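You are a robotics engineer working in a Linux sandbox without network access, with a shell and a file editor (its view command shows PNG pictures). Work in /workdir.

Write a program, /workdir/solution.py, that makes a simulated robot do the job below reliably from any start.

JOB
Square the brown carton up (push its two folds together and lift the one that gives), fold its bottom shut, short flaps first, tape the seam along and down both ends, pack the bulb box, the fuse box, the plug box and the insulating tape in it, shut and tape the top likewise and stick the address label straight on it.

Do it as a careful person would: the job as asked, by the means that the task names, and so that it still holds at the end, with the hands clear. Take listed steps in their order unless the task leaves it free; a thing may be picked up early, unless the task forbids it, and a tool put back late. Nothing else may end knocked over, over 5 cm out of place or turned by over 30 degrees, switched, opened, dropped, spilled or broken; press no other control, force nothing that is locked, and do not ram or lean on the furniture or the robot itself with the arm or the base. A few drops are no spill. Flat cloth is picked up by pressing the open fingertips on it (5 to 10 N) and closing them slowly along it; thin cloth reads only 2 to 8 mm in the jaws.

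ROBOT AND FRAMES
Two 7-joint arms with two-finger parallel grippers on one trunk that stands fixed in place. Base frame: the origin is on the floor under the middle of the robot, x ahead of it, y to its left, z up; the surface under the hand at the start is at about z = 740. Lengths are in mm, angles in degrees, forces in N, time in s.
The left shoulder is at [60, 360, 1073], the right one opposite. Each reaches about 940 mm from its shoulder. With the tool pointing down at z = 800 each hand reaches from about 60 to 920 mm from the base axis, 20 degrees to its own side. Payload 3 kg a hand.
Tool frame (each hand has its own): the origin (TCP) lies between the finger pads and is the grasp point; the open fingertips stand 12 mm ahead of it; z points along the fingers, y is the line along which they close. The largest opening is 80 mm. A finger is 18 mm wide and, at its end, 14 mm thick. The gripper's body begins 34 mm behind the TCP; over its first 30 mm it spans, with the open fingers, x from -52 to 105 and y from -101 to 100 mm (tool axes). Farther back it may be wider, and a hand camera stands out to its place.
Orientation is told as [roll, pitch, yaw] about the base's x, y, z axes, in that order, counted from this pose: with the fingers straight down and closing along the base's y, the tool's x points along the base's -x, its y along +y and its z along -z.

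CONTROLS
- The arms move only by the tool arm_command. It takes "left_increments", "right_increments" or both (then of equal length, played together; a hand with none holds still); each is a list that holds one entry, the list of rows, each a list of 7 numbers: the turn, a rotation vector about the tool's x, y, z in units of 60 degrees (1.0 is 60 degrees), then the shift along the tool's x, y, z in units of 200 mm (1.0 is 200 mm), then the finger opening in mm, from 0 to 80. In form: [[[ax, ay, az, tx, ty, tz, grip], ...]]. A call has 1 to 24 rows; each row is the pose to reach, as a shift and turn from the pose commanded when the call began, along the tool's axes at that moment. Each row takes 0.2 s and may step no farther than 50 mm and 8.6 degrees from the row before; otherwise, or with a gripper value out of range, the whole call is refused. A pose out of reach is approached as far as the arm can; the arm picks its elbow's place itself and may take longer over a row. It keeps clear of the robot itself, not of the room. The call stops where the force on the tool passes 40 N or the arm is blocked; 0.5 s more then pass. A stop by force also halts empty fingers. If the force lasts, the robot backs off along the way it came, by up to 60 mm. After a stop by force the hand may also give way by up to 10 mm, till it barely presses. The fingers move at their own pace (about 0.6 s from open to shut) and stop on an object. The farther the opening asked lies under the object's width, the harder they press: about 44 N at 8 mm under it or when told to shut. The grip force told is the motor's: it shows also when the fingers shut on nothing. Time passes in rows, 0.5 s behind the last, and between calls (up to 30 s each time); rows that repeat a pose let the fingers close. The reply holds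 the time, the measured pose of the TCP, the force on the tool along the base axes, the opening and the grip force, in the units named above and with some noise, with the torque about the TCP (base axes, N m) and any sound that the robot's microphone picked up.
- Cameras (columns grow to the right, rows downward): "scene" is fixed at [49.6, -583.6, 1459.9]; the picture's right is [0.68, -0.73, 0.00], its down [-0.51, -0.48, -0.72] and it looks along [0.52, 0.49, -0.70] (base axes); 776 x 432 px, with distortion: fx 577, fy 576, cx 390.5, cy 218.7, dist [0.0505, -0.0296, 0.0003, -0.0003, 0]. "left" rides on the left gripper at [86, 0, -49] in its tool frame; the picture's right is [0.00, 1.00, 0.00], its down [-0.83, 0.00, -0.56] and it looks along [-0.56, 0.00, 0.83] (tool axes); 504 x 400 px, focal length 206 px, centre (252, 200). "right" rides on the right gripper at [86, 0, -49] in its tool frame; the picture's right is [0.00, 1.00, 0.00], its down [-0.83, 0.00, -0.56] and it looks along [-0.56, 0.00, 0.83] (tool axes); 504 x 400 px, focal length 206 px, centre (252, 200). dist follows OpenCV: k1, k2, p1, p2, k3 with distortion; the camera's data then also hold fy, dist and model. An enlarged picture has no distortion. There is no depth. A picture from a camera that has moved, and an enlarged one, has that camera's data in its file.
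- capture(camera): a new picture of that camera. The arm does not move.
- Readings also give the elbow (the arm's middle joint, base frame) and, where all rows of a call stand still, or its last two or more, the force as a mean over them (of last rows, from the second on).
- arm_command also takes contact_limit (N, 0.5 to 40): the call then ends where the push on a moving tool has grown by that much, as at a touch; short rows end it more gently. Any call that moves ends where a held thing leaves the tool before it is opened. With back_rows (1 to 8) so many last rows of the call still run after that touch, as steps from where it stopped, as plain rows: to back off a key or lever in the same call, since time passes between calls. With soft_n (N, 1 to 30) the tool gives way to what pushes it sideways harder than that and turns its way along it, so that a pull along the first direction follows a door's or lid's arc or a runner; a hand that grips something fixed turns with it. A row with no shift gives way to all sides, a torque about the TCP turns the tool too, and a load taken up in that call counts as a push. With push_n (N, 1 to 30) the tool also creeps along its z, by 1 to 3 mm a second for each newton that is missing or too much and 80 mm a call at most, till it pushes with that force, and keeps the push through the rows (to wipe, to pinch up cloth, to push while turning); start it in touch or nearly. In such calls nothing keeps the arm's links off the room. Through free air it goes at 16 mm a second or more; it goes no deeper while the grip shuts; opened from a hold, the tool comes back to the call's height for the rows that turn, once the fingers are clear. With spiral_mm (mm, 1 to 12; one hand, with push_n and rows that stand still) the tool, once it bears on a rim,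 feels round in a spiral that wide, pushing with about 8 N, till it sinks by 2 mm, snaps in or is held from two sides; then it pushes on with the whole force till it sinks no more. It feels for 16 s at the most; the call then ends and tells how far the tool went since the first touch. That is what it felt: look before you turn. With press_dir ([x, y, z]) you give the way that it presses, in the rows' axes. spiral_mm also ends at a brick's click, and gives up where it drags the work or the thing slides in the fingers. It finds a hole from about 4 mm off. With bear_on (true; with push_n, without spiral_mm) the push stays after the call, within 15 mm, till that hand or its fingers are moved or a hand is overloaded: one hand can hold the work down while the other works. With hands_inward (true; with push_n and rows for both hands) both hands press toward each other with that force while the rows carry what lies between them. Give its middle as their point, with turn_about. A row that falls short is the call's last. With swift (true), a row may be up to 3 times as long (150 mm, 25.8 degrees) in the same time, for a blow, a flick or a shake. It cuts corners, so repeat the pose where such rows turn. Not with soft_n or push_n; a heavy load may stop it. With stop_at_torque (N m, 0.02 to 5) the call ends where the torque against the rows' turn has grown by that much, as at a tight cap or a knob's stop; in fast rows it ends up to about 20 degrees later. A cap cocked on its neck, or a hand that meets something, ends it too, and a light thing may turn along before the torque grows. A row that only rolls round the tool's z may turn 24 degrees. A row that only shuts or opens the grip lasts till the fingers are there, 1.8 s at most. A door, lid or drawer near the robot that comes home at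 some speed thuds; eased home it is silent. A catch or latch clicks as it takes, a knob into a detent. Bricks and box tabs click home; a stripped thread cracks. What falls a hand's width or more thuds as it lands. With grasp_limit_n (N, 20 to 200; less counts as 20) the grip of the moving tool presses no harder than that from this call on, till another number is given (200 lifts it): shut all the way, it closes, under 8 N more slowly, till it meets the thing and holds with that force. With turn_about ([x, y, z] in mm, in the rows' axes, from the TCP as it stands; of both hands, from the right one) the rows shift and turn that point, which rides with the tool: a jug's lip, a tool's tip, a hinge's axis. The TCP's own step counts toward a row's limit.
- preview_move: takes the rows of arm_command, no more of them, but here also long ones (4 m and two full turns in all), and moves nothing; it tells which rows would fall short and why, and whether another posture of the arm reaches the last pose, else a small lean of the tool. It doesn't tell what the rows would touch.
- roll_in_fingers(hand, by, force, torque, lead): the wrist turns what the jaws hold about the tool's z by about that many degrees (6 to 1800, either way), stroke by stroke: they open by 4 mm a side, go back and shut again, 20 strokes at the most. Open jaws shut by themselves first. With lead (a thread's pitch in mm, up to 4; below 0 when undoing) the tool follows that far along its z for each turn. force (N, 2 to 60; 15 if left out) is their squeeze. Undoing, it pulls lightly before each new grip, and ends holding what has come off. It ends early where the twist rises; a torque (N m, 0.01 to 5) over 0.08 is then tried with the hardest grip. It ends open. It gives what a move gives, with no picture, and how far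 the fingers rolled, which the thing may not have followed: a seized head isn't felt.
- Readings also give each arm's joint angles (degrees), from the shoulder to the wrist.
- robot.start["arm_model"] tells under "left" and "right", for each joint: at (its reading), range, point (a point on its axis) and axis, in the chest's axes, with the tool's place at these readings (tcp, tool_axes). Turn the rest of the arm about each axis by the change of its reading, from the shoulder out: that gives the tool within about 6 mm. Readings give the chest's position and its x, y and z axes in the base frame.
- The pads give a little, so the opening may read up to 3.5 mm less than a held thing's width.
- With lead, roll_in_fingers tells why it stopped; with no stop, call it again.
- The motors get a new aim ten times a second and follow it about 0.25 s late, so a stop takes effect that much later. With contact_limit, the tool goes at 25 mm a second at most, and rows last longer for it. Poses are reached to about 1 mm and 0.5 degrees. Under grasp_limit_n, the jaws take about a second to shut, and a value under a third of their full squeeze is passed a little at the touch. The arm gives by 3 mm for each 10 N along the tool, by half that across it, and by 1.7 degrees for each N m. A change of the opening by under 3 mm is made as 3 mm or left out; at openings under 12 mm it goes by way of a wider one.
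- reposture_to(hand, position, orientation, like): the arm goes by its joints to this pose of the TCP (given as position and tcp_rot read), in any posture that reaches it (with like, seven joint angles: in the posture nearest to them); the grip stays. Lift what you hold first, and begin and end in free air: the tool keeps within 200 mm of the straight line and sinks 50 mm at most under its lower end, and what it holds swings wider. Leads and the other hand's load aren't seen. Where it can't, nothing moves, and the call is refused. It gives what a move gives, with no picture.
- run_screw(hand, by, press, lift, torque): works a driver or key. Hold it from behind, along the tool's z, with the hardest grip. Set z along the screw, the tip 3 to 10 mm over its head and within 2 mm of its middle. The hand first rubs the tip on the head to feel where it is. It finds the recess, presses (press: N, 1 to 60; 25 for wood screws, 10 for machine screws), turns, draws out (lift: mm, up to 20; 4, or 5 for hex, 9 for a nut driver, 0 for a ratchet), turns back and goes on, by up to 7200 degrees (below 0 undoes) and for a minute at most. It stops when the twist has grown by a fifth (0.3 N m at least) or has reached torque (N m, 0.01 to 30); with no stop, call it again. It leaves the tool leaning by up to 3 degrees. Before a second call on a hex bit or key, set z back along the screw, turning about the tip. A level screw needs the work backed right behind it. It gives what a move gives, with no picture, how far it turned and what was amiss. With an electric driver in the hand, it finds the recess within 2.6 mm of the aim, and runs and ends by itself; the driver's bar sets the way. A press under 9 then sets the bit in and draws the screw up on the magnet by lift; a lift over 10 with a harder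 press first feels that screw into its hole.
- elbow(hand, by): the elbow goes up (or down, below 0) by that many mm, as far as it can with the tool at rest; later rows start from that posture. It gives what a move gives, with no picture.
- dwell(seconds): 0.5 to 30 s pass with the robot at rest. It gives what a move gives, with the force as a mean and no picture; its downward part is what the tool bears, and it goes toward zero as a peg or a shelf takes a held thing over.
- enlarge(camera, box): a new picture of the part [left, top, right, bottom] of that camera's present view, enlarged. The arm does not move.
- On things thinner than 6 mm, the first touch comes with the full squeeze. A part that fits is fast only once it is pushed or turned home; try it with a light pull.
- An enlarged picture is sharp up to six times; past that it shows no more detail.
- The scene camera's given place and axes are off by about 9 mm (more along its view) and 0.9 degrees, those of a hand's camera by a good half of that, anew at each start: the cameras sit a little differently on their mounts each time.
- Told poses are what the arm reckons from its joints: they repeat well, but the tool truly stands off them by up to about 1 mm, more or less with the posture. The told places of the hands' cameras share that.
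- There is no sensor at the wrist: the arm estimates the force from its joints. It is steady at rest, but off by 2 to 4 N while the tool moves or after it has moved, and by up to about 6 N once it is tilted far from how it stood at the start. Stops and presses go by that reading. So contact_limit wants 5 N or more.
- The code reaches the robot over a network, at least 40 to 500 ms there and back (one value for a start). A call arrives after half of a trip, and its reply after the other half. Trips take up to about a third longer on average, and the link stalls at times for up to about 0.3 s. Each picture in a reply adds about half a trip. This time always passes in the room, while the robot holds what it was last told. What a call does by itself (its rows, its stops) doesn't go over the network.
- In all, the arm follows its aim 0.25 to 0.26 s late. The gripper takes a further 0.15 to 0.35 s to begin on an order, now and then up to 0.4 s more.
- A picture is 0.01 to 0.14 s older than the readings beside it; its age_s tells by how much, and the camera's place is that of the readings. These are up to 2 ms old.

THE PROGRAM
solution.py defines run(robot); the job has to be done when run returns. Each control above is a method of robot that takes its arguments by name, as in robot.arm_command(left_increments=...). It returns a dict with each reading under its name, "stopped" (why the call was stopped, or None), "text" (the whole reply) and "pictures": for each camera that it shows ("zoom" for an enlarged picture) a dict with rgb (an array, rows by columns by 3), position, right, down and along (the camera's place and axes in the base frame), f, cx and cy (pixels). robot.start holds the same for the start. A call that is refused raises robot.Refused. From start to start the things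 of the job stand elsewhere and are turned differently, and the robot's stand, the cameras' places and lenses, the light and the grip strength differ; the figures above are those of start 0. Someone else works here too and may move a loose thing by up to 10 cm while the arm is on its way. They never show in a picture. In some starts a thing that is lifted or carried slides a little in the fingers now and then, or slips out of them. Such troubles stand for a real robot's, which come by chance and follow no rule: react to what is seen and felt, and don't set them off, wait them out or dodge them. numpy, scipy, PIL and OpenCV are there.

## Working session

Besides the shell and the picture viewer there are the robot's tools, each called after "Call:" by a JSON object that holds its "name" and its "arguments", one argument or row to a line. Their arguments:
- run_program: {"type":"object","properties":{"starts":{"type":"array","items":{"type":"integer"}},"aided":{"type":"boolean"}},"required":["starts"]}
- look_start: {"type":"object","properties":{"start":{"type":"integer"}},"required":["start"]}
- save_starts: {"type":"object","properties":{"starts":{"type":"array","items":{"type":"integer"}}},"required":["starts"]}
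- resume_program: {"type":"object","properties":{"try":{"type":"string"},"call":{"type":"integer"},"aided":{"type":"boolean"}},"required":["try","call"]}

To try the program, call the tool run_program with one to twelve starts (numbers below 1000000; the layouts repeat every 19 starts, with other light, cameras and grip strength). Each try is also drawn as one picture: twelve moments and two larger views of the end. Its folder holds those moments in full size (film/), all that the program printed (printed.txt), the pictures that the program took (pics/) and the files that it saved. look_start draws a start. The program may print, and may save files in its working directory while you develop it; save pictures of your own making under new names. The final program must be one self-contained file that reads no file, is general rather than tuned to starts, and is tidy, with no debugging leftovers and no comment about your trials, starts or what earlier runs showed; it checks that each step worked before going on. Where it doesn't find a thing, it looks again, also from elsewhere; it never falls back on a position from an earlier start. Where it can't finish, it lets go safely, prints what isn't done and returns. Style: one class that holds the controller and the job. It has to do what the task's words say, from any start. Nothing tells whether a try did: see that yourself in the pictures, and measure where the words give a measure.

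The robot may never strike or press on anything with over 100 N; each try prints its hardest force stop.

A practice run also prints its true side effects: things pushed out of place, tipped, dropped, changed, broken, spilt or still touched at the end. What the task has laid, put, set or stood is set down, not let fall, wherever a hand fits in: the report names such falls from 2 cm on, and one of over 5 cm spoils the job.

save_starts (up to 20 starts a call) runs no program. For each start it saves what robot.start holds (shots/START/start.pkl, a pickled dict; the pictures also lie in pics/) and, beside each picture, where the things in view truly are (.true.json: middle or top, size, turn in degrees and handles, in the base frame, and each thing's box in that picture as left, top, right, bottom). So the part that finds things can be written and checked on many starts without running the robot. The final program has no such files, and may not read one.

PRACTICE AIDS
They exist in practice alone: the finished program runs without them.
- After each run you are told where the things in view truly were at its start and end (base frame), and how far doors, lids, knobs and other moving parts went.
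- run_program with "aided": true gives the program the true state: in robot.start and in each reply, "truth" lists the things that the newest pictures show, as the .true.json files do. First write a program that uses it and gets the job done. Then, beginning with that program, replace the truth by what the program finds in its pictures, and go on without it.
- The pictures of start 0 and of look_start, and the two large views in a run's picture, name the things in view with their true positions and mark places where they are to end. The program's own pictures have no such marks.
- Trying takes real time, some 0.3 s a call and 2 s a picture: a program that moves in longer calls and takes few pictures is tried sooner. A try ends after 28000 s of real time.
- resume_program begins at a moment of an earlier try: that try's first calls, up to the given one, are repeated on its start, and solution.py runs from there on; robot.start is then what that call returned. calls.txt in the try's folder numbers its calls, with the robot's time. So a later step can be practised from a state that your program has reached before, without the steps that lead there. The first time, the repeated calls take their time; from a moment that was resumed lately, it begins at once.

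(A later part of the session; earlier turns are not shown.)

```bash
cd /workdir; sed -n 700,1040p src/d_job.py
```

```text
    # ------------------------------------------------------------------ packing

    def packing_costs(self, places):
        """How well the goods can be brought to a carton at each of the places."""
        puts = {hand: np.min([self.rate([{hand: [(vec(0, 10 * k, z), yawed(-90 * k) @ FINGERS_DOWN @ about(LEFT, 18), 60)
                                                  for z in (990, 800)]}], places)[0] for k in (-1, 1)], 0)
                for hand in HANDS}
        costs = 0
        for name in GOODS.keys() - self.packed:
            x, y, _ = self.places[name]
            spots = [(x, y, yaw) for yaw in range(0, 360, 45)]
            picks = {hand: np.sort(self.rate([{hand: [(UP * z, FINGERS_DOWN, 60) for z in (980, 790)]}], spots,
                                             but=list(self.things))[0])[2] for hand in HANDS}
            costs += np.minimum(np.min([picks[hand] + puts[hand] for hand in HANDS], 0), 30) / 2
            costs += penalty(np.linalg.norm(places[:, :2] - (x, y), axis=1), 260, 120) / 2
        return costs

    def inside_costs(self, points):
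        """How tight the open carton is for sets of points that come down into it.  The long flaps give."""
        frame = self.frame_of(False)
        _, aside, above = np.abs((points - vec(*frame[:2], 0)) @ yawed(frame[2])).T
        beyond, above = aside - HALF_WIDTH, above - self.top()
        least, most = (np.maximum(-beyond, above * sin(angle) - beyond * cos(angle)).min(0) for angle in (50, 78))
        return penalty(most, 10, 2) + 0.25 * np.maximum(3 - least, 0)

    @staticmethod
    def holding(size, point, yaw, holds, opening):
        """Poses of the hand on a thing that stands on a point.  A hold is a pitch, and a spot on the thing."""
        return [(point + max(size[2] + rise, 18) * UP - offset * heading(yaw),
                 yawed(yaw) @ FINGERS_DOWN @ about(LEFT, pitch), opening) for pitch, offset, rise in holds]

    @staticmethod
    def hull_of(poses):
        points = hand_points(poses[0][2])
        return np.array([position + points @ axes.T for position, axes, _ in poses])

    def tightness(self, poses, solids):
        """How near the hand comes to the solids and to the desk, on its way down to each of the poses."""
        points = self.hull_of(poses) + UP * np.arange(0, 71, 14)[:, None, None, None]
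        near = [part for part in solids if gaps(poses[0][0], [part]) < 330]
        return penalty(np.minimum(gaps(points, near), points[..., 2] - TABLE + 6).min((0, 2)), 9, 2)

    def grasps(self, name, source, solids, longest=100):
        """For each way round that the jaws can take one of the goods: its turn, holds, poses and their costs."""
        size, round_ = self.lies[name], name == 'insulating tape'
        for turn in range(0, 360, 30 if round_ else 90):
            length, width = size[:2] if turn % 180 == 0 else size[1::-1]
            if width <= 70 and length <= longest:
                reach = 0 if round_ else length / 2 - 12
                holds = np.array(list(itertools.product(
                    range(-10, 31, 5), np.unique(np.linspace(-reach, reach, 7)), (-4, 1))))
                poses = self.holding(size, vec(*source[:2], TABLE), source[2] + turn, holds, min(80, width + 20))
                costs = self.tightness(poses, solids) + np.abs(holds + (0, 0, 4)) @ (0.02, 0.05, 0.6) + 0.04 * width
                if costs.min() < NO_GO:
                    yield turn, holds, poses, costs

    def crowding(self, place):
        """How much an open carton at the place hinders the taking of the goods that are yet to be packed."""
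        carton, names = placed(carton_shape('upright', 0, SPREAD), place), [n for n in GOODS if n not in self.packed]
        total = 0
        for number, name in enumerate(names):
            if gaps(vec(*self.places[name][:2], TABLE + 100), carton) < 130:
                solids = self.obstacles('carton', *names[:number + 1]) + carton
                total += min([40] + [costs.min() for *_, costs in self.grasps(name, self.places[name], solids)]) - 2
        return total

    def transfers(self, name, source, spot, yaws, longest=100):
        """Ways to take one of the goods from a place and set it on a spot, with the hand at one of the yaws
        there: (cost, hand, grasp, release, the thing's place after it), the best first."""
        others = self.obstacles(name, 'carton')
        solids = others + placed(self.shape_of('carton'), self.places['carton'])
        ways = []
        for (turn, holds, grasps, taking), yaw in itertools.product(self.grasps(name, source, solids, longest), yaws):
            releases = self.holding(self.lies[name], spot, yaw, holds, grasps[0][2])
            if spot[2] > TABLE:
                costs = taking + self.inside_costs(self.hull_of(releases)) + self.tightness(releases, others)
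            else:
                costs = taking + self.tightness(releases, solids)
            best = costs.argmin()
            for hand in HANDS * bool(costs[best] < NO_GO):
                reaching = sum(self.cost_of([{hand: [self.over(pose), pose]}], self.small_things())
                               for pose in (grasps[best], releases[best]))
                ways.append((costs[best] + reaching, hand, grasps[best], releases[best], vec(*spot[:2], yaw - turn)))
        return sorted((way for way in ways if way[0] < NO_GO), key=lambda way: way[0])

    @staticmethod
    def small_things():
        return (*GOODS, 'carton', 'label')

    @staticmethod
    def over(pose):
        return shifted(pose, UP * (975 - pose[0][2]))

    def packings(self, name, source):
        aside, under, longest = SLOTS[name]
        frame = self.frame_of(False)
        spot = frame * (1, 1, 0) + aside * self.packing_side * heading(frame[2] + 90)
        spot[2] = TABLE + CARD + (self.lies[under][2] if under else 0)
        return self.transfers(name, source, spot, [frame[2] - 90, frame[2] + 90], longest)

    def next_transfer(self, name):
        """The way into the carton, or to a free spot from where there is one.  Also gives which of the two."""
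        source = self.places[name]
        direct = self.packings(name, source)
        if direct and direct[0][0] < 28:
            return direct[0], True
        frame = self.frame_of(False)
        spots = np.array([(x, y, TABLE) for x in np.arange(self.desk + 55, 700, 25) for y in np.arange(-200, 300, 25)])
        costs = (penalty(gaps(spots + 10 * UP, self.obstacles(name)), 110, 50)
                 + 0.01 * np.linalg.norm(spots[:, :2] - (450, frame[1] + 200), axis=1))
        best = (direct[0][0], direct[0], True) if direct else (2 * NO_GO, None, False)
        for _ in range(5):
            spot = spots[costs.argmin()]
            costs[np.linalg.norm(spots - spot, axis=1) < 60] += NO_GO
            for way in self.transfers(name, source, spot, [-90, -45, 0, 45, 90])[:6]:
                onward = self.packings(name, way[4])
                if onward and way[0] + onward[0][0] + 8 < best[0]:
                    best = (way[0] + onward[0][0] + 8, way, False)
            if best[0] < 30:
                break
        return best[1:]

    def take(self, name, hand, grasp):
        """Looks at one of the goods from close by and lifts it.  False if it has to be tried anew."""
        self.stage([{hand: [self.over(grasp), grasp]}], self.small_things())
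        self.play([{hand: [shifted(grasp, 110 * UP)]}])
        before = self.places[name]
        if self.find_near(hand, name) < 6:
            turn = yawed(self.places[name][2] - before[2])
            grasp = self.places[name] * (1, 1, 0) + turn @ (grasp[0] - before * (1, 1, 0)), turn @ grasp[1], grasp[2]
            self.play([{hand: [shifted(grasp, 35 * UP)]}])
            if self.lower(hand, grasp, 9):
                self.grip(hand, 0, grasp_limit_n=20)
                if min(abs(self.opening(hand) - side) for side in self.lies[name][:2]) < 5:
                    self.pick_up(hand, name, functools.partial(self.set_down, name, hand, grasp, self.places[name]))
                    self.loads[hand] = np.array([(0, 0, 10, 55)])
                    self.play([{hand: [shifted(self.over(grasp), 0, 0)]}])
                    return True
        self.retrace()
        self.find_again(name)
        return False

    def set_down(self, name, hand, release, place, below=0, above=15):
        """Lowers one of the goods till it bears on something, which may be so much below or above what is planned."""
        self.stage([{hand: [shifted(self.over(release), 0, 0), shifted(release, 0, 0)]}], self.small_things())
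        self.play([{hand: [shifted(release, 150 * UP, 0)]}])
        self.lower(hand, shifted(release, (1 - below) * UP, 0), 14, 4 if below else 8)
        if not self.holds(hand):
            raise RuntimeError('the ' + name + ' has slipped out')
        if self.aim[hand][0][2] > release[0][2] + above:
            self.packing_side *= -1
            self.play([{hand: [shifted(self.over(release), 0, 0)], 'step': 20}])
            raise RuntimeError('the ' + name + ' does not go down')
        opening = min(self.opening(hand) + 16, 80)
        self.grip(hand, opening, grasp_limit_n=200)
        self.put_down(hand, name, place)
        self.play([{hand: [shifted(self.over(release), 0, opening)], 'step': 20}])

    def pack(self, name):
        for _ in range(4):
            if name in self.packed:
                break
            way, inside = self.next_transfer(name)
            if way is None:
                self.carry_for([self.raising(), self.packing_costs], False, 110, self.crowding)
                continue
            _, hand, grasp, release, place = way
            if not self.take(name, hand, grasp):
                continue
            if inside and self.jumbled:
                height = release[0][2] - grasp[0][2]
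                self.set_down(name, hand, release, place, height, self.top() - TABLE - 10 - height - self.lies[name][2])
            else:
                self.set_down(name, hand, release, place)
            if inside:
                del self.things[name]
                if not self.find_inside([self.look(hand)], name):
                    self.find_again(name)
        return name in self.packed

    # ------------------------------------------------------------------ the label

    @staticmethod
    def label_pose(edge, flip, x, z, pitch, opening):
        """Fingers one over the other, their tips so far beyond and above the label's near edge."""
        axes = axes_from(vec(cos(pitch), 0, -sin(pitch)), flip * vec(sin(pitch), 0, cos(pitch)))
        return touching(edge + vec(x, 0, z), axes, vec(0, 0, 12), opening)

    def label_taking(self, hand, flip):
        def tips(*rows):
            return [self.label_pose(vec(-57, 0, LABEL_LEVEL), flip, x, z, 38, opening) for x, z, opening in rows]

        return [{hand: tips((-50, 110, 30), (-35, 3, 30)), 'step': 15}, {hand: tips((14, 0, 30)), 'step': 5, 'hold': 1},
                {hand: tips((19, 12, 30)), 'step': 4}, {hand: tips((19, 13, 0)), 'hold': 6},
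                {hand: tips((21, 28, 0), (27, 38, 0), (29, 51, 0), (35, 62, 0)), 'step': 4},
                {hand: tips((35, 150, 0)), 'step': 8}]

    def label_laying(self, hand, flip):
        def tips(*rows):
            return [self.label_pose(vec(-57, LABEL_ASIDE, self.top()), flip, *row) for row in rows]

        return [{hand: tips((48, 150, 38, 0), (48, 80, 38, 0)), 'step': 6, 'hold': 1},
                {hand: tips((47, 72, 38, 0), (36, 62, 38, 0), (30, 50, 40, 0), (28, 38, 42, 0), (26, 28, 46, 0),
                            (26, 20, 50, 0)), 'step': 3, 'hold': 1},
                {hand: tips((26, 20, 50, 12)), 'hold': 3}, {hand: tips((0, 45, 50, 12)), 'step': 3},
                {hand: tips((-30, 110, 50, 12)), 'step': 10}]

    def label_pressing(self, hand, flip):
        """Both fingertips on each third of the label."""
        def tips(x, z):
            return touching(vec(x, LABEL_ASIDE, self.top() + z), yawed(90 - 90 * flip) @ FINGERS_DOWN, 12 * UP, 24)

        return [{hand: [tips(x, z) for z in heights]} for x in (-42, 0, 42) for heights in ((25, 6), (-6,), (25,))]

    def label_seen(self):
        """The label's place on the carton, from the carton's own; None if it isn't seen there."""
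        frame = self.frame_of(False)
        hand = self.face(vec(*frame[:2], self.top()), (260, 320), range(-60, 61, 30), (75, 85))
        view = self.look(hand, self.things['carton'], 20)
        shape = [solid((0, 0, self.top() - TABLE), (57, 38, 0.2), colour='white')]
        quality, place = self.locate([view], shape, frame, 90, 45, 10)
        return (place - frame) @ yawed(frame[2]) if quality > 0.15 else None

    def label(self):
        if not self.label_taken or self.label_seen() is None:
            hand = self.face(vec(*self.places['label'][:2], LABEL_LEVEL), (220, 280), range(-60, 61, 30), (65, 80))
            if self.find_near(hand, 'label') > 10:
                self.find_again('label')
            self.lay_label()
        place = self.label_seen()
        if place is None:
            return False
        frame = self.frame_of(False)
        frame += yawed(frame[2]) @ (place - LABEL_ASIDE * LEFT)
        legs = min((at_place(self.label_pressing(hand, flip), frame) for hand in HANDS for flip in (1, -1)),
                   key=self.cost_of)
        hand, = legs[0]
        self.stage(legs)
        for near, down, up in zip(legs[::3], legs[1::3], legs[2::3]):
            self.play([dict(near, hold=2)])
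            self.feel(hand, rows_between(self.aim, down, 1.5, 1)[hand], lambda force, _: force[2] > 9)
            self.play([up])
        self.rise()
        if abs(place[2]) > 5:
            print(f'The label sits {abs(place[2]):.0f} degrees askew.')
        return True

    def lay_label(self):
        def lay():
            self.stage(at_place(self.label_laying(hand, flip), frame))
            self.see_label(hand, flip)
            self.perform(at_place(self.label_laying(hand, flip), frame))
            self.empty(hand)

        frame = self.frame_of(False)
        hand, flip = min(itertools.product(HANDS, (1, -1)), key=lambda way: (
            self.rate(self.label_taking(*way), [self.places['label']], 60, but=['label'])[0][0]
            + self.rate(self.label_laying(*way), [frame], 60)[0][0]))
        self.perform(at_place(self.label_taking(hand, flip), self.places['label']), ('label', 'carton'))
        self.label_taken = True
        self.held, self.loads[hand] = (hand, 'label', lay), np.array([(0, -flip * 30, 45, 55)])
        lay()

    def see_label(self, hand, flip):
        pass

    # ------------------------------------------------------------------ the job

    def pick_up(self, hand, name, put_back):
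        self.held = (hand, name, put_back)
        del self.things[name]

    def put_down(self, hand, name, place):
        self.empty(hand)
        self.note(name, place)

    def empty(self, hand):
        self.held, self.loads[hand], self.seat, self.trail = None, NO_LOAD, GUN_SEAT, []

    def holds(self, hand):
        return self.opening(hand) > 10 and self.now[hand + '_grip_force'] > 5

    def let_go(self):
        """Takes the hands off the work, puts back what they hold, and finds what they have dropped."""
        self.now = self.robot.dwell(seconds=1)
        self.rise()
        if self.held:
            hand, name, put_back = self.held
            if name == 'label' or self.holds(hand):
                put_back()
            else:
                self.grip(hand, 80, grasp_limit_n=200)
                self.empty(hand)
                self.places[name] = vec(*self.aim[hand][0][:2], 0)
                self.find_again(name)
        if self.desk:
            self.see_carton()

    def attempt(self, step):
        """Runs a step, if the hands are empty, and tells whether it has worked."""
        for action in [step] * (not self.held) + [self.let_go] * 2:
            try:
                return bool(action())
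            except (RuntimeError, self.robot.Refused) as trouble:
                print(f'Trouble: {trouble}')
        return False

    def steps(self):
        def shutting(end):
            return [(f'folding the short {end} flaps', self.fold_short), (f'folding the long {end} flaps', self.fold_long),
                    (f'taping the {end}', self.tape)]

        return [('finding the things', self.survey), ('squaring the carton', self.square_up),
                ('standing it up', self.stand_up), *shutting('bottom'), ('putting the tape gun back', self.fetch_gun),
                ('tipping it on end', self.tip_on_end),
                ('tipping it upright', self.tip_upright), ('spreading the flaps', self.spread_flaps),
                *[(f'packing the {name}', functools.partial(self.pack, name)) for name in GOODS],
                ('raising the flaps', self.raise_flaps), *shutting('top'), ('sticking the label on', self.label),
                ('putting the tape gun back', self.fetch_gun), ('clearing the hands', self.clear)]

    def clear(self):
        self.stage([])
        return True

    def run(self):
        steps = self.steps()
        for number, (_, step) in enumerate(steps):
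            if not any(self.attempt(step) for _ in range(4)):
                print('Not done: ' + ', '.join(name for name, _ in steps[number:-1]) + '.')
                self.attempt(self.clear)
                return


def run(robot):
    Packer(robot).run()
```

```bash
cd /workdir; cat src/c2_find.py src/dev.py
```

```text
    # ------------------------------------------------------------------ finding things

    @staticmethod
    def camera_pose(target, distance, azimuth, elevation, roll=0):
        along = heading(azimuth) * cos(elevation) - UP * sin(elevation)
        axes = axes_from(along, np.cross(along, heading(azimuth + 90))) @ yawed(roll) @ CAMERA_AXES.T
        return touching(vec(*target) - distance * along, axes, CAMERA_AT, 80)

    def face(self, target, distances, azimuths, elevations, hands=HANDS, **still):
        """Brings a camera to bear on a point, in the easiest of the ways given.  Gives its hand."""
        options = []
        for hand, distance, elevation, roll in itertools.product(hands, distances, elevations, (0, 90, -90, 180)):
            legs = [{hand: [self.camera_pose(target * UP, distance, 0, elevation, roll)]}]
            places = [(*target[:2], azimuth) for azimuth in azimuths]
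            options += [(cost + 0.005 * abs(roll), hand, at_place(legs, place))
                        for cost, place in zip(self.rate(legs, places, but=())[0], places)]
        options = [(cost + self.cost_of([dict(legs[0], **still)]), hand, legs)
                   for cost, hand, legs in sorted(options, key=lambda option: option[0])[:8]]
        _, hand, legs = min(options, key=lambda option: option[0])
        self.perform([dict(legs[0], **still)])
        return hand

    def look(self, hand, solids=None, margin=45):
        """A view from where the hand is: all of it, or enlarged to the solids and a margin round them."""
        if solids is None:
            return self.view_from(hand, self.robot.capture(camera=hand)['pictures'][hand], self.opening(hand))
        position, axes = self.pose(hand)
        lens = self.lens[hand]
        centre = vec(lens['cx'], lens['cy'])
        local = (corners_of(solids) - position - axes @ CAMERA_AT) @ axes @ CAMERA_AXES
        around = np.vstack([local + (margin, margin, 0), local - (margin, margin, 0)])
        pixels = np.clip(centre + lens['f'] * around[:, :2] / np.maximum(around[:, 2:], 30), 0, 2 * centre)
        half = centre * np.clip((np.ptp(pixels, axis=0) / (2 * centre)).max(), 0.2, 0.99)
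        middle = np.clip((pixels.min(0) + pixels.max(0)) / 2, half + 0.5, 2 * centre - half - 0.5)
        reply = self.robot.enlarge(camera=hand, box=[*(middle - half).tolist(), *(middle + half).tolist()])
        return self.view_from(hand, reply['pictures']['zoom'], self.opening(hand))

    def shape_of(self, name, lie=None):
        if name == 'carton':
            return carton_shape(self.stance, self.skew, self.flaps)
        if name in self.lies:
            lie = self.lies[name] if lie is None else lie
            return goods_shape(name, lie) if name in GOODS else gun_shape(lie)
        return label_shape() if name == 'label' else leaflet_shape()

    def note(self, name, place):
        """Records where a thing is, and what the arms have to keep clear of there."""
        shape = self.shape_of(name)
        self.places[name] = vec(*place)
        self.things[name] = placed([bounds(shape)] if name == 'carton' else shape, place)
        if name == 'leaflet':
            self.things[name] += placed(BACK_OF_DESK, (*place[:2], 0))

    def survey(self):
        """Looks the desk over with both hands, finds the things and how the cameras sit on their mounts."""
        self.things = {'unknown': [solid((600, 0, 820), (400, 900, 80)), solid((950, 0, 900), (280, 900, 150))]}
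        if not self.places:
            self.play([{hand: [(self.aim[hand][0] + vec(-100, 0, 70), FINGERS_DOWN, 80)] for hand in HANDS}])
        tour = [('right', (480, -270, 740), 470, 0, 85), ('right', (520, -520, 760), 420, 10, 85),
                ('right', (650, -270, 780), 460, 55, 56), ('right', (700, -270, 800), 470, 0, 50),
                ('right', (650, -270, 780), 460, -55, 56), ('left', (450, 20, 740), 470, 0, 85),
                ('left', (620, -50, 780), 460, 35, 56), ('left', (700, -120, 800), 470, -30, 50),
                ('left', (580, -130, 780), 460, -90, 56)]
        spare = [('left', (520, 220, 740), 470, 0, 80), ('right', (560, -100, 740), 470, 30, 75),
                 ('right', (420, -450, 740), 470, -20, 80)]
        views = []
        for stops in (tour, spare):
            for hand, target, *way in stops:
                self.perform([{hand: [self.camera_pose(target, *way)]}])
                views += [self.look(hand), self.look(hand, [solid(target, ORIGIN)], 0.48 * way[0])]
            missing = self.find_things(views)
            if not missing:
                break
        else:
            raise RuntimeError('cannot find the ' + ' or the '.join(missing))
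        del self.things['unknown']
        for hand, name in (('right', 'tape gun'), ('left', 'bulb box')):
            target = (self.places[name] + self.places['carton']) / 2 * (1, 1, 0) + TABLE * UP
            self.perform([{hand: [self.camera_pose(target, 240, 0, 75)]}])
            views.append(self.look(hand))
        self.calibrate(views, list(self.places))
        self.desk = self.desk_edge(views[0])
        return True

    def find_things(self, views):
        """Finds the things roughly, sets the cameras right by them, and finds them again.  Gives what is missing."""
        areas = {'leaflet': ((780, -200, 0), (250, 300), 25, 25), 'tape gun': ((500, -350, 0), (280, 400), 180, 12),
                 'carton': ((500, -150, -90), (280, 400), 90, 25), 'label': ((600, 50, 0), (300, 400), 90, 16)}
        areas.update({name: ((520, 50, 0), (320, 430), 0 if 'tape' in name else 90, 13) for name in GOODS})
        wide = views[::2]
        steep = [view for view in wide if view['axes'][2, 2] < -0.95]
        known = []
        for name, area in areas.items():
            found = self.search(wide if name == 'leaflet' else steep, self.shape_of(name), *area, known, 8)
            self.note(name, max(found, key=lambda hit: hit[0])[1])
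            known += placed(self.shape_of(name), self.places[name]) * (name != 'carton')
        self.calibrate(views, ['carton', 'tape gun', 'label', 'bulb box', 'fuse box', 'insulating tape'])
        missing = []
        for name, (_, _, turn, step) in areas.items():
            others = [part for other in areas if other != name
                      for part in placed(self.shape_of(other), self.places[other])]
            reach = {'leaflet': (50, 200), 'tape gun': 200}.get(name, 2 * step)
            _, place = self.locate(views, self.shape_of(name), self.places[name], reach,
                                   15 if name in ('leaflet', 'carton', 'label') else turn, step, others)
            if place is None:
                missing.append(name)
            else:
                self.note(name, place)
        if 'carton' not in missing:
            self.note('carton', self.short_wall_left(steep, self.places['carton']))
        return missing

    def calibrate(self, views, names):
        """Fits the cameras' mounts and the places of the named things to the views, all together."""
        shapes = [self.shape_of(name) for name in names]

        def build(values):
            solids = [part for shape, place in zip(shapes, values[12:].reshape(-1, 3)) for part in placed(shape, place)]
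            return solids, {'left': values[:6], 'right': values[6:12]}

        start = np.concatenate([self.mounts[hand] for hand in HANDS] + [self.places[name] for name in names])
        values = self.fit(views, build, start, [4, 4, 7, 0.4, 0.4, 0.4] * 2 + [15, 15, 8] * len(names),
                          reaches=(16, 12, 8, 5, 3, 3))[0]
        self.mounts = build(values)[1]
        for name, place in zip(names, values[12:].reshape(-1, 3)):
            self.note(name, place)

    def short_wall_left(self, views, place):
        """The flat carton's place, turned so that its dark slits lie where the shape has them."""
        def darkness(yaw):
            lines = [solid((x, y, 10), ORIGIN) for x in np.arange(-47, -26.0) for y in (-110, -90, -70, 70, 90, 110)]
            points = next(stacked(placed(lines, (*place[:2], yaw))))
            levels = np.array([self.sample(view['rgb'], self.project(view, points)[None])[0].sum(1) for view in views])
            levels = levels.reshape(len(views), -1, 6)
            return np.mean(1 - (levels.min(1) + 1) / (np.median(levels, 1) + 1))

        return vec(*place[:2], wrap(max((place[2], place[2] + 180), key=darkness)))

    def desk_edge(self, view):
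        """How far ahead of the robot the desk begins."""
        xs = np.arange(180, 600.0, 3)
        ys = np.linspace(self.places['tape gun'][1], self.places['label'][1], 40)
        points = np.array([[(x, y, TABLE) for x in xs] for y in ys])
        wood = np.nan_to_num(self.sample(self.likeness(view, 'wood'), self.project(view, points))) > 0.3
        runs = cv2.erode(wood.astype(np.uint8), np.ones((1, 5), np.uint8), anchor=(0, 0))
        return np.percentile(xs[runs.argmax(1)][runs.any(1)], 35)

    def find_near(self, hand, name):
        """Looks for a loose thing from where the hand is.  Gives how far it lies from where it was noted."""
        shape, before = self.shape_of(name), self.places[name]
        turn = {'insulating tape': 0, 'plug box': 90}.get(name, 20)
        view = self.look(hand, placed(shape, before), 30)
        _, place = self.locate([view], shape, before, 14, turn, 7, self.obstacles(name))
        if place is None:
            return np.inf
        self.note(name, place)
        return np.linalg.norm((place - before) * (1, 1, 0.7))

    def find_again(self, name):
        """Looks from above, and then from round about, for a loose thing that is not where it was.  It may have
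        come to lie on another side."""
        before = self.places[name]
        self.things.pop(name, None)
        views = []
        for azimuth, elevation, reach in ((0, 85, 170), (-55, 65, 280), (55, 65, 400)):
            hand = self.face(vec(*before[:2], TABLE), (380, 440), azimuth + vec(-20, 0, 20), (elevation,))
            views += [self.look(hand), self.look(hand, [solid((*before[:2], TABLE), ORIGIN)], 220)]
            if name in GOODS and self.find_inside(views, name):
                self.jumbled = True
                return
            others = self.obstacles('carton') + placed(self.shape_of('carton'), self.places['carton'])
            turn = {'insulating tape': 0, 'tape gun': 180, 'label': 180}.get(name, 90)
            hits = [(*self.locate(views, self.shape_of(name, lie), before, reach, turn, 13, others), lie)
                    for lie in ways_to_lie(name)]
            quality, place, lie = max(hits, key=lambda hit: hit[0] * (1.3 if hit[2] == self.lies.get(name) else 1))
            if quality > 0.2 and (azimuth or (quality > 0.3 and lie == self.lies.get(name))):
                break
        if quality < 0.12:
            self.note(name, before)
            raise RuntimeError('cannot find the ' + name)
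        self.lies[name] = lie
        self.note(name, place)

    def find_inside(self, views, name):
        """Whether the views show one of the goods in the open carton.  If so, it counts as packed."""
        x, y, z = np.mgrid[-104:105:4, -70:71:4, :1]
        opening = np.column_stack([x.ravel(), y.ravel(), z.ravel() + self.top()]) @ yawed(self.places['carton'][2]).T
        opening += self.places['carton'] * (1, 1, 0)
        area = max(16 * (self.sample(self.likeness(view, GOODS[name][1]), self.project(view, opening)[None]) > 0.5).sum()
                   for view in views)
        if area > 150:
            self.packed.add(name)
        return area > 150

    def see_carton(self, *outcomes):
        """Looks at the carton from both sides and measures it.  The outcomes say what may have changed."""
        before = dict(stance=self.stance, place=self.places['carton'], skew=self.skew, flaps=self.flaps)
        guesses = [dict(before, **outcome) for outcome in outcomes or ({},)]
        self.things['carton'] = boxes = [placed([bounds(carton_shape(g['stance'], g['skew'], g['flaps']))], g['place'])[0]
                                         for g in guesses]
        target = boxes[0][0] + 10 * UP
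        distance, elevation = (440, 62) if guesses[0]['skew'] > 60 else (400, 55)
        legs = [{'left': [self.camera_pose(target * UP, distance, -62, elevation)],
                 'right': [self.camera_pose(target * UP, distance, 58, elevation)]}]
        places = [(*target[:2], turn) for turn in (0, -15, 15, -30, 30)]
        costs = self.rate(legs, places, but=())[0] + (0, 1, 1, 2, 2)
        for index in costs.argsort()[:3]:
            self.perform(at_place(legs, places[index]))
            fits = []
            for reach, turn in ((30, 10), (140, 45)):
                shown = [i for i, box in enumerate(boxes) if reach > 100 or np.linalg.norm(box[0] - boxes[0][0]) < 45]
                views = [self.look(hand, [boxes[i] for i in shown], reach + 10) for hand in HANDS]
                fits += [self.measure_carton(views, reach, turn, **guesses[i]) for i in shown]
                quality, state = max(fits, key=lambda fit: fit[0])
                if quality > (0.65 if reach < 100 else 0.52):
                    return self.note_carton(**state)
        raise RuntimeError('cannot find the carton')

    def note_carton(self, stance, place, skew, flaps):
        self.stance, self.skew, self.flaps = stance, skew, vec(*flaps)
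        self.note('carton', place)

    def measure_carton(self, views, reach, turn, stance, place, skew, flaps):
        """Fits the carton's place, its skew and its upper flaps to the views.  Gives how well, and these."""
        def build(values):
            return placed(carton_shape(stance, values[3], values[4:]), values[:3]), None

        flat = skew > 80
        spread = (15, 15, 8, 0.01 if flat else 4, *[0.01 if flat or np.allclose(flaps, SHUT, 0, 1) else 10] * 4)
        fits = [self.fit(views, build, [*found, skew, *flaps], spread, self.obstacles('carton'), (14, 9, 5, 3))
                for _, found in [(0, place)] + self.search(views, carton_shape(stance, skew, flaps), place, reach, turn, 12)]
        return max(((good.sum() / (seen.sum() + 20), dict(stance=stance, place=v[:3], skew=v[3], flaps=v[4:]))
                    for v, seen, good in fits), key=lambda fit: fit[0], default=(0, None))



# ======================= development only =======================
import os, pickle, base64, time, traceback, re
np.set_printoptions(linewidth=250, suppress=True, precision=1)
class Logged:
    def __init__(s, robot):
        s._r = robot; s.start = robot.start; s.Refused = robot.Refused; s.f = open('log.txt', 'w'); s.n = CFG.get('call', 0); s.truth = {}
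        s._t(robot.start)
    def _t(s, r):
        t = r.get('truth')
        if t:
            for x in (t['things'] if isinstance(t, dict) else t): s.truth[x['name'].replace('brown carton ', '')] = dict(x, n=s.n)
    def note(s, *a): print('#', re.sub(r' +', ' ', ' '.join(map(str, a))).replace('[ ', '[').replace('. ', ' ').replace('.]', ']'), file=s.f, flush=True)
    def __getattr__(s, name):
        fn = getattr(s._r, name)
        def call(**kw):
            s.n += 1
            try: r = fn(**kw)
            except Exception as e:
                print(s.n, name, 'EXC', e, file=s.f, flush=True); raise
            s._t(r)
            hs = [h for h in HANDS if h + '_increments' in kw or kw.get('hand') == h] or (HANDS if name == 'dwell' else [])
            o = {k: v for k, v in kw.items() if 'incr' not in k and k not in ('position', 'orientation', 'like', 'hand', 'box')}
            line = f"{s.n} {name[:7]} t{r.get('time') or 0:.0f} {o or ''} {'STOP ' + r['stopped'] if r.get('stopped') else ''}"
            I = lambda v: [int(round(x)) for x in v]
            for h in hs: line += f" |{h[0]} {I(r[h+'_position'])} {I(r[h+'_tcp_rot'])} F{I(r[h+'_force'])} T{r[h+'_torque']} w{r[h+'_gripper_width']} g{r[h+'_grip_force']:.0f} q{I(r[h+'_joint angles'])}".replace(', ', ' ')
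            extra = [l for l in r['text'].split('\n') if l and not l.startswith(('time', 'left_', 'right_', 'chest', 'left joints', 'right joints', 'truth', 'stops so far'))]
            if extra and name not in ('capture', 'enlarge'): line += ' >>' + ' / '.join(extra)[:300]
            print(line, file=s.f, flush=True)
            return r
        return call
STATE = ('aim', 'loads', 'mounts', 'things', 'places', 'desk', 'stance', 'skew', 'flaps', 'lens', 'chains', 'layout', 'lies', 'packed')
class Dev(Packer):
    def __init__(s, robot):
        s.L = Logged(robot); s.log = s.L.note; s.saved = []
        if 'state' in CFG:
            st = pickle.loads(base64.b64decode(CFG['state'])); s.chain_of = lambda start, h: st['chains'][h]
            s.L.start = dict(CFG['start'], pictures=st['lens'])
            Packer.__init__(s, s.L); s.__dict__.update(st); s.packed = set(s.packed)
        else:
            Packer.__init__(s, s.L); s.layout = None
    def true_place(s, name):
        t = s.L.truth.get({'tape gun': 'red tape gun', 'label': 'address label', 'leaflet': 'carton leaflet', 'carton': 'brown carton'}.get(name, name))
        if not t: return None
        c, yaw = vec(*t['centre']), t['yaw']
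        if name == 'tape gun': c = c - 55 * heading(yaw) - 18 * cos(t.get('tilt', 0)) * heading(yaw + 90)
        if name == 'label': yaw += 90
        if name == 'leaflet': yaw += 90; c = c - 96 * heading(yaw)
        if name == 'carton':
            b = s.L.truth.get('back wall')
            if not b or b['n'] != t['n']: return None
            c = (c + b['centre']) / 2
        return vec(c[0], c[1], yaw)
    def error(s, name):
        t = s.true_place(name)
        if t is None: return vec(0, 0, 0)
        e = s.places[name] - t; e[2] = wrap(e[2], 180) * (name != 'insulating tape'); return e
    def angles_now(s):
        T = {k: v for k, v in s.L.truth.items() if v['n'] >= s.L.n - 1 and 'now' in v}
        side = 'bottom' if s.stance == 'inverted' else 'top'
        g = lambda k: '%.0f' % T[k]['now'] if k in T else '-'
        c = s.L.truth.get('brown carton', {})
        return 'W' + '/'.join(g(k + ' wall') for k in ('left', 'back', 'right')) + ' F' + '/'.join(g(f'{k} {side} flap') for k in ('front', 'right', 'back', 'left')) + f" z{c.get('centre', [0] * 3)[2]} tilt{c.get('tilt')}"
    def peek(s, tag='', camera='right'):
        s.L.capture(camera=camera); s.log('peek', tag, s.angles_now())
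    def look(s, hand, *a, **k):
        v = Packer.look(s, hand, *a, **k); v['n'] = s.L.n; return v
    def keep(s, tag, views, **extra):
        pickle.dump(dict(extra, views=[{k: (x.astype(np.uint8) if k == 'rgb' else x) for k, x in v.items() if k not in ('chroma', 'likeness')} for v in views],
                         state={k: getattr(s, k) for k in STATE}, truth=s.L.truth), open(f'v{s.L.n:03d}_{tag}.pkl', 'wb'))
    def survey(s):
        Packer.survey(s)
        t = s.L.truth.get('red tape gun')
        if t: s.layout = min(GUNS, key=lambda k: np.abs(vec(*GUNS[k]) - t['centre'][:2]).sum())
        s.log('survey layout', s.layout, 'desk', s.desk, *[f'{n}{s.error(n)}' for n in s.places if np.abs(s.error(n)).max() > 2.5])
        return True
    def measure_carton(s, views, *a, **g):
        s.keep('carton', views, args=a, guess=g); r = Packer.measure_carton(s, views, *a, **g); s.q.append('%s%.2f' % (g['stance'][:2], r[0])); return r
    def see_carton(s, *o):
        s.q = []; before = (o[0] if o else {}).get('place', s.places['carton'])
        try: Packer.see_carton(s, *o)
        finally: s.log('carton', s.stance, s.places['carton'], 'moved', s.places['carton'] - before, 'err', s.error('carton'), 'skew %.1f' % s.skew, s.flaps.round(), *s.q, s.angles_now())
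    def locate(s, views, *a, **k):
        r = Packer.locate(s, views, *a, **k); s.quality = r[0]; s.best_q = max(r[0], getattr(s, 'best_q', 0) * (views is getattr(s, 'last_views', None))); s.last_views = views; return r
    def find_near(s, hand, name, *a, **k):
        r = Packer.find_near(s, hand, name, *a, **k); s.log('near', name, '%.1f' % r, s.places[name], 'err', s.error(name), 'q%.2f' % s.quality)
        s.keep('near', s.last_views, name=name)
        return r
    def find_again(s, name):
        s.log('again', name)
        try: Packer.find_again(s, name)
        finally: s.keep('again', getattr(s, 'last_views', []), name=name); s.log('again', name, s.places[name], s.lies.get(name), 'tilt', s.L.truth.get('red tape gun' if name == 'tape gun' else name, {}).get('tilt'), 'q%.2f' % getattr(s, 'best_q', 0), 'err', s.error(name), 'packed' * (name in s.packed))
    def find_inside(s, views, name):
        s.keep('inside', views, name=name); r = Packer.find_inside(s, views, name); t = s.L.truth.get(name)
        s.log('inside', name, r, (vec(*t['centre']) - s.places['carton'] * (1, 1, 0)) @ yawed(s.places['carton'][2]) if t else '', t and t['n'] == s.L.n); return r
    def keeping(s, tag, fn, *a, **extra):
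        look = s.look
        def keep(*b):
            v = look(*b); s.keep(tag, [v], **extra); return v
        s.look = keep
        try: return fn(s, *a)
        finally: del s.look
    def see_gun(s):
        r = s.keeping('gun', Packer.see_gun, pose=s.pose('right'), seat=s.seat)
        t = s.L.truth.get('red tape gun'); p, a = s.pose('right'); tr = None
        if t and t['n'] == s.L.n:
            c, h = (vec(*t['centre']) - p) @ a, (vec(*t['handles'][0]) - p) @ a
            piv = np.degrees(np.arctan2(c[2] - h[2], h[0] - c[0])); o = c - about(LEFT, piv) @ vec(-55, 18, 0); tr = vec(o[0], o[2], piv)
        s.log('gun', r, s.seat, 'true', tr, 'g%.0f' % s.now['right_grip_force']); return r
    def tape_seen(s, end):
        r = s.keeping('tape', Packer.tape_seen, end, end=end); s.log('tape', end, r[0], r[1]); return r
    def label_seen(s):
        r = s.keeping('label', Packer.label_seen); t = s.true_place('label'); f = s.frame_of(False)
        s.log('label', r, 'true', None if t is None else (t - f) @ yawed(f[2]), s.L.truth.get('address label', {}).get('centre')); return r
    def see_label(s, hand, flip):
        p, a = s.pose(hand); other = HANDS[hand == 'left']; vs = [s.look(hand)]
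        try:
            s.face(p + 30 * a[:, 2] - 20 * UP, (220, 280), s.frame_of(False)[2] + vec(100, 120, 140) * SIDE[hand], (30, 45), [other], **{hand: [s.aim[hand]]})
            vs.append(s.look(other, [solid(p + 30 * a[:, 2] - 20 * UP, ORIGIN)], 100))
        except RuntimeError as e: s.log('no view', e)
        s.keep('held', vs, pose=(p, a), flip=flip, hand=hand)
    def press_tail(s, *a):
        n = s.rips; r = Packer.press_tail(s, *a); s.log('tail pry', r, 'rips', s.rips - n, 'w', s.opening('right')); return r
    def feel(s, hand, *a):
        r = Packer.feel(s, hand, *a); s.log('felt', r, 'w', s.opening(hand)); return r
    def station(s, *a, **k):
        p = Packer.station(s, *a, **k); s.log('station', p); return p
    def right_gun(s): s.log('RIGHT', s.lies['tape gun']); Packer.right_gun(s)
    def retrace(s): s.log('RETRACE'); Packer.retrace(s)
    def let_go(s):
        s.log('LETGO', s.held and s.held[:2])
        try: Packer.let_go(s)
        except Exception as e: s.log('FAIL', repr(e)[:150], '/'.join(f'{f.name}:{f.lineno}' for f in traceback.extract_tb(e.__traceback__)[1:])); raise
    def steps(s):
        def wrapped(i, name, step):
            def go():
                if not os.path.exists(f'state{i}.pkl'):
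                    pickle.dump((s.L.n, {k: v for k, v in s.__dict__.items() if k not in ('robot', 'L', 'log', 'now', 'saved', 'chain_of', 'last_views', 'trail') and not callable(v)}), open(f'state{i}.pkl', 'wb'))
                s.log('PHASE', i, name)
                try: r = step()
                except Exception as e:
                    s.log('FAIL', repr(e)[:150], '/'.join(f'{f.name}:{f.lineno}' for f in traceback.extract_tb(e.__traceback__)[1:])); raise
                if not r: s.log('NOT OK')
                return r
            return name, go
        a, b = CFG.get('first', 0), CFG.get('last', 99)
        return [wrapped(i, *x) if i <= b else wrapped(i, x[0], lambda: True) for i, x in enumerate(Packer.steps(s)) if a <= i <= b + 1]
def run(robot):
    if 'many' in CFG:
        r = CFG['start'] = dict(robot.start, **robot.dwell(seconds=0.5))
        CFG.update(min(CFG['many'], key=lambda c: np.abs(np.r_[r['left_position'], r['right_position']] - c['key']).sum())); CFG['call'] += 1
    try: globals().get('Exp', Dev)(robot).run()
    except Exception as e: print('CRASH', repr(e)[:200], '/'.join(f'{f.name}:{f.lineno}' for f in traceback.extract_tb(e.__traceback__)[-3:]))
```

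Call:
{"name": "resume_program", "arguments": {
  "try": "078_start5",
  "call": 247,
  "aided": true
}}

```text
start 5: the program ran to its end; ended at 547 s after 36 calls; force stops 0; side effects: none; picture: runs/084_start5/film.png
truly, at the start (base frame, mm): bulb box middle [429.0, 35.0, 760.0], turned -114.0 degrees; brown carton inside top [422.0, -187.0, 818.0], turned -70.0 degrees; fuse box middle [455.0, 156.0, 752.0], turned -109.0 degrees; plug box middle [531.0, 182.0, 760.0], turned 94.0 degrees; insulating tape middle [567.0, 45.0, 749.0], turned -177.0 degrees; address label middle [676.0, 57.0, 815.0], turned -92.0 degrees; label feeder middle [702.0, 56.0, 777.0], turned -92.0 degrees; box file middle [913.0, 115.0, 890.0], turned -88.0 degrees; brown carton back top flap middle [599.0, -282.0, 751.0], turned to 0.0 degrees (shut 90.0, open 0.0); brown carton back wall middle [515.0, -313.0, 751.0], turned to 178.0 degrees (shut 90.0, open 0.0); brown carton right wall middle [528.0, -346.0, 744.0], turned to 2.0 degrees (shut 90.0, open 0.0); red tape gun middle [569.0, -509.0, 769.0], turned -3.0 degrees; brown carton back bottom flap middle [432.0, -343.0, 751.0], turned to 0.0 degrees (shut 90.0, open 0.0); brown carton right bottom flap middle [448.0, -375.0, 744.0], turned to -0.0 degrees (shut 90.0, open 0.0); brown carton front top flap middle [547.0, -141.0, 742.0], turned to 0.0 degrees (shut 90.0, open 0.0); carton leaflet middle [870.0, -244.0, 873.0], turned -87.0 degrees
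truly, at the end (base frame, mm): brown carton middle [464.0, -176.0, 866.0], turned -149.0 degrees; bulb box middle [429.0, 35.0, 760.0], turned -114.0 degrees; fuse box middle [455.0, 156.0, 752.0], turned -109.0 degrees; insulating tape middle [567.0, 45.0, 749.0], turned -177.0 degrees; address label middle [676.0, 57.0, 815.0], turned -92.0 degrees; brown carton right bottom flap middle [438.0, -281.0, 913.0], turned to 90.5 degrees (shut 90.0, open 0.0); brown carton right wall middle [405.0, -300.0, 866.0], turned to 88.6 degrees (shut 90.0, open 0.0); brown carton back bottom flap middle [524.0, -284.0, 941.0], turned to 51.6 degrees (shut 90.0, open 0.0); brown carton back wall middle [539.0, -310.0, 866.0], turned to 91.4 degrees (shut 90.0, open 0.0); brown carton front bottom flap middle [479.0, -201.0, 942.0], turned to 49.7 degrees (shut 90.0, open 0.0); brown carton right top flap middle [405.0, -300.0, 782.0], turned to -0.0 degrees (shut 90.0, open 0.0)
truly, parts that move: brown carton back top flap turns from 90 (shut) to 0 (open) degrees: 0 at the start, 0 to 1.3 on the way, 0.1 at the end; brown carton back wall turns from 90 (shut) to 0 (open) degrees: 178 at the start, 91.4 to 178 on the way, 91.4 at the end; brown carton right wall turns from 90 (shut) to 0 (open) degrees: 2 at the start, 2 to 88.6 on the way, 88.6 at the end; brown carton back bottom flap turns from 90 (shut) to 0 (open) degrees: 0 at the start, 0 to 54.4 on the way, 51.6 at the end; brown carton right bottom flap turns from 90 (shut) to 0 (open) degrees: -0 at the start, -0 to 90.5 on the way, 90.5 at the end; brown carton front top flap turns from 90 (shut) to 0 (open) degrees: 0 at the start, 0 to 0.8 on the way, 0.8 at the end; brown carton front bottom flap turns from 90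 (shut) to 0 (open) degrees: 49.7 at the start, 49.7 to 49.7 on the way, 49.7 at the end; brown carton left bottom flap turns from 90 (shut) to 0 (open) degrees: 88.6 at the start, 88.5 to 88.6 on the way, 88.5 at the end
```

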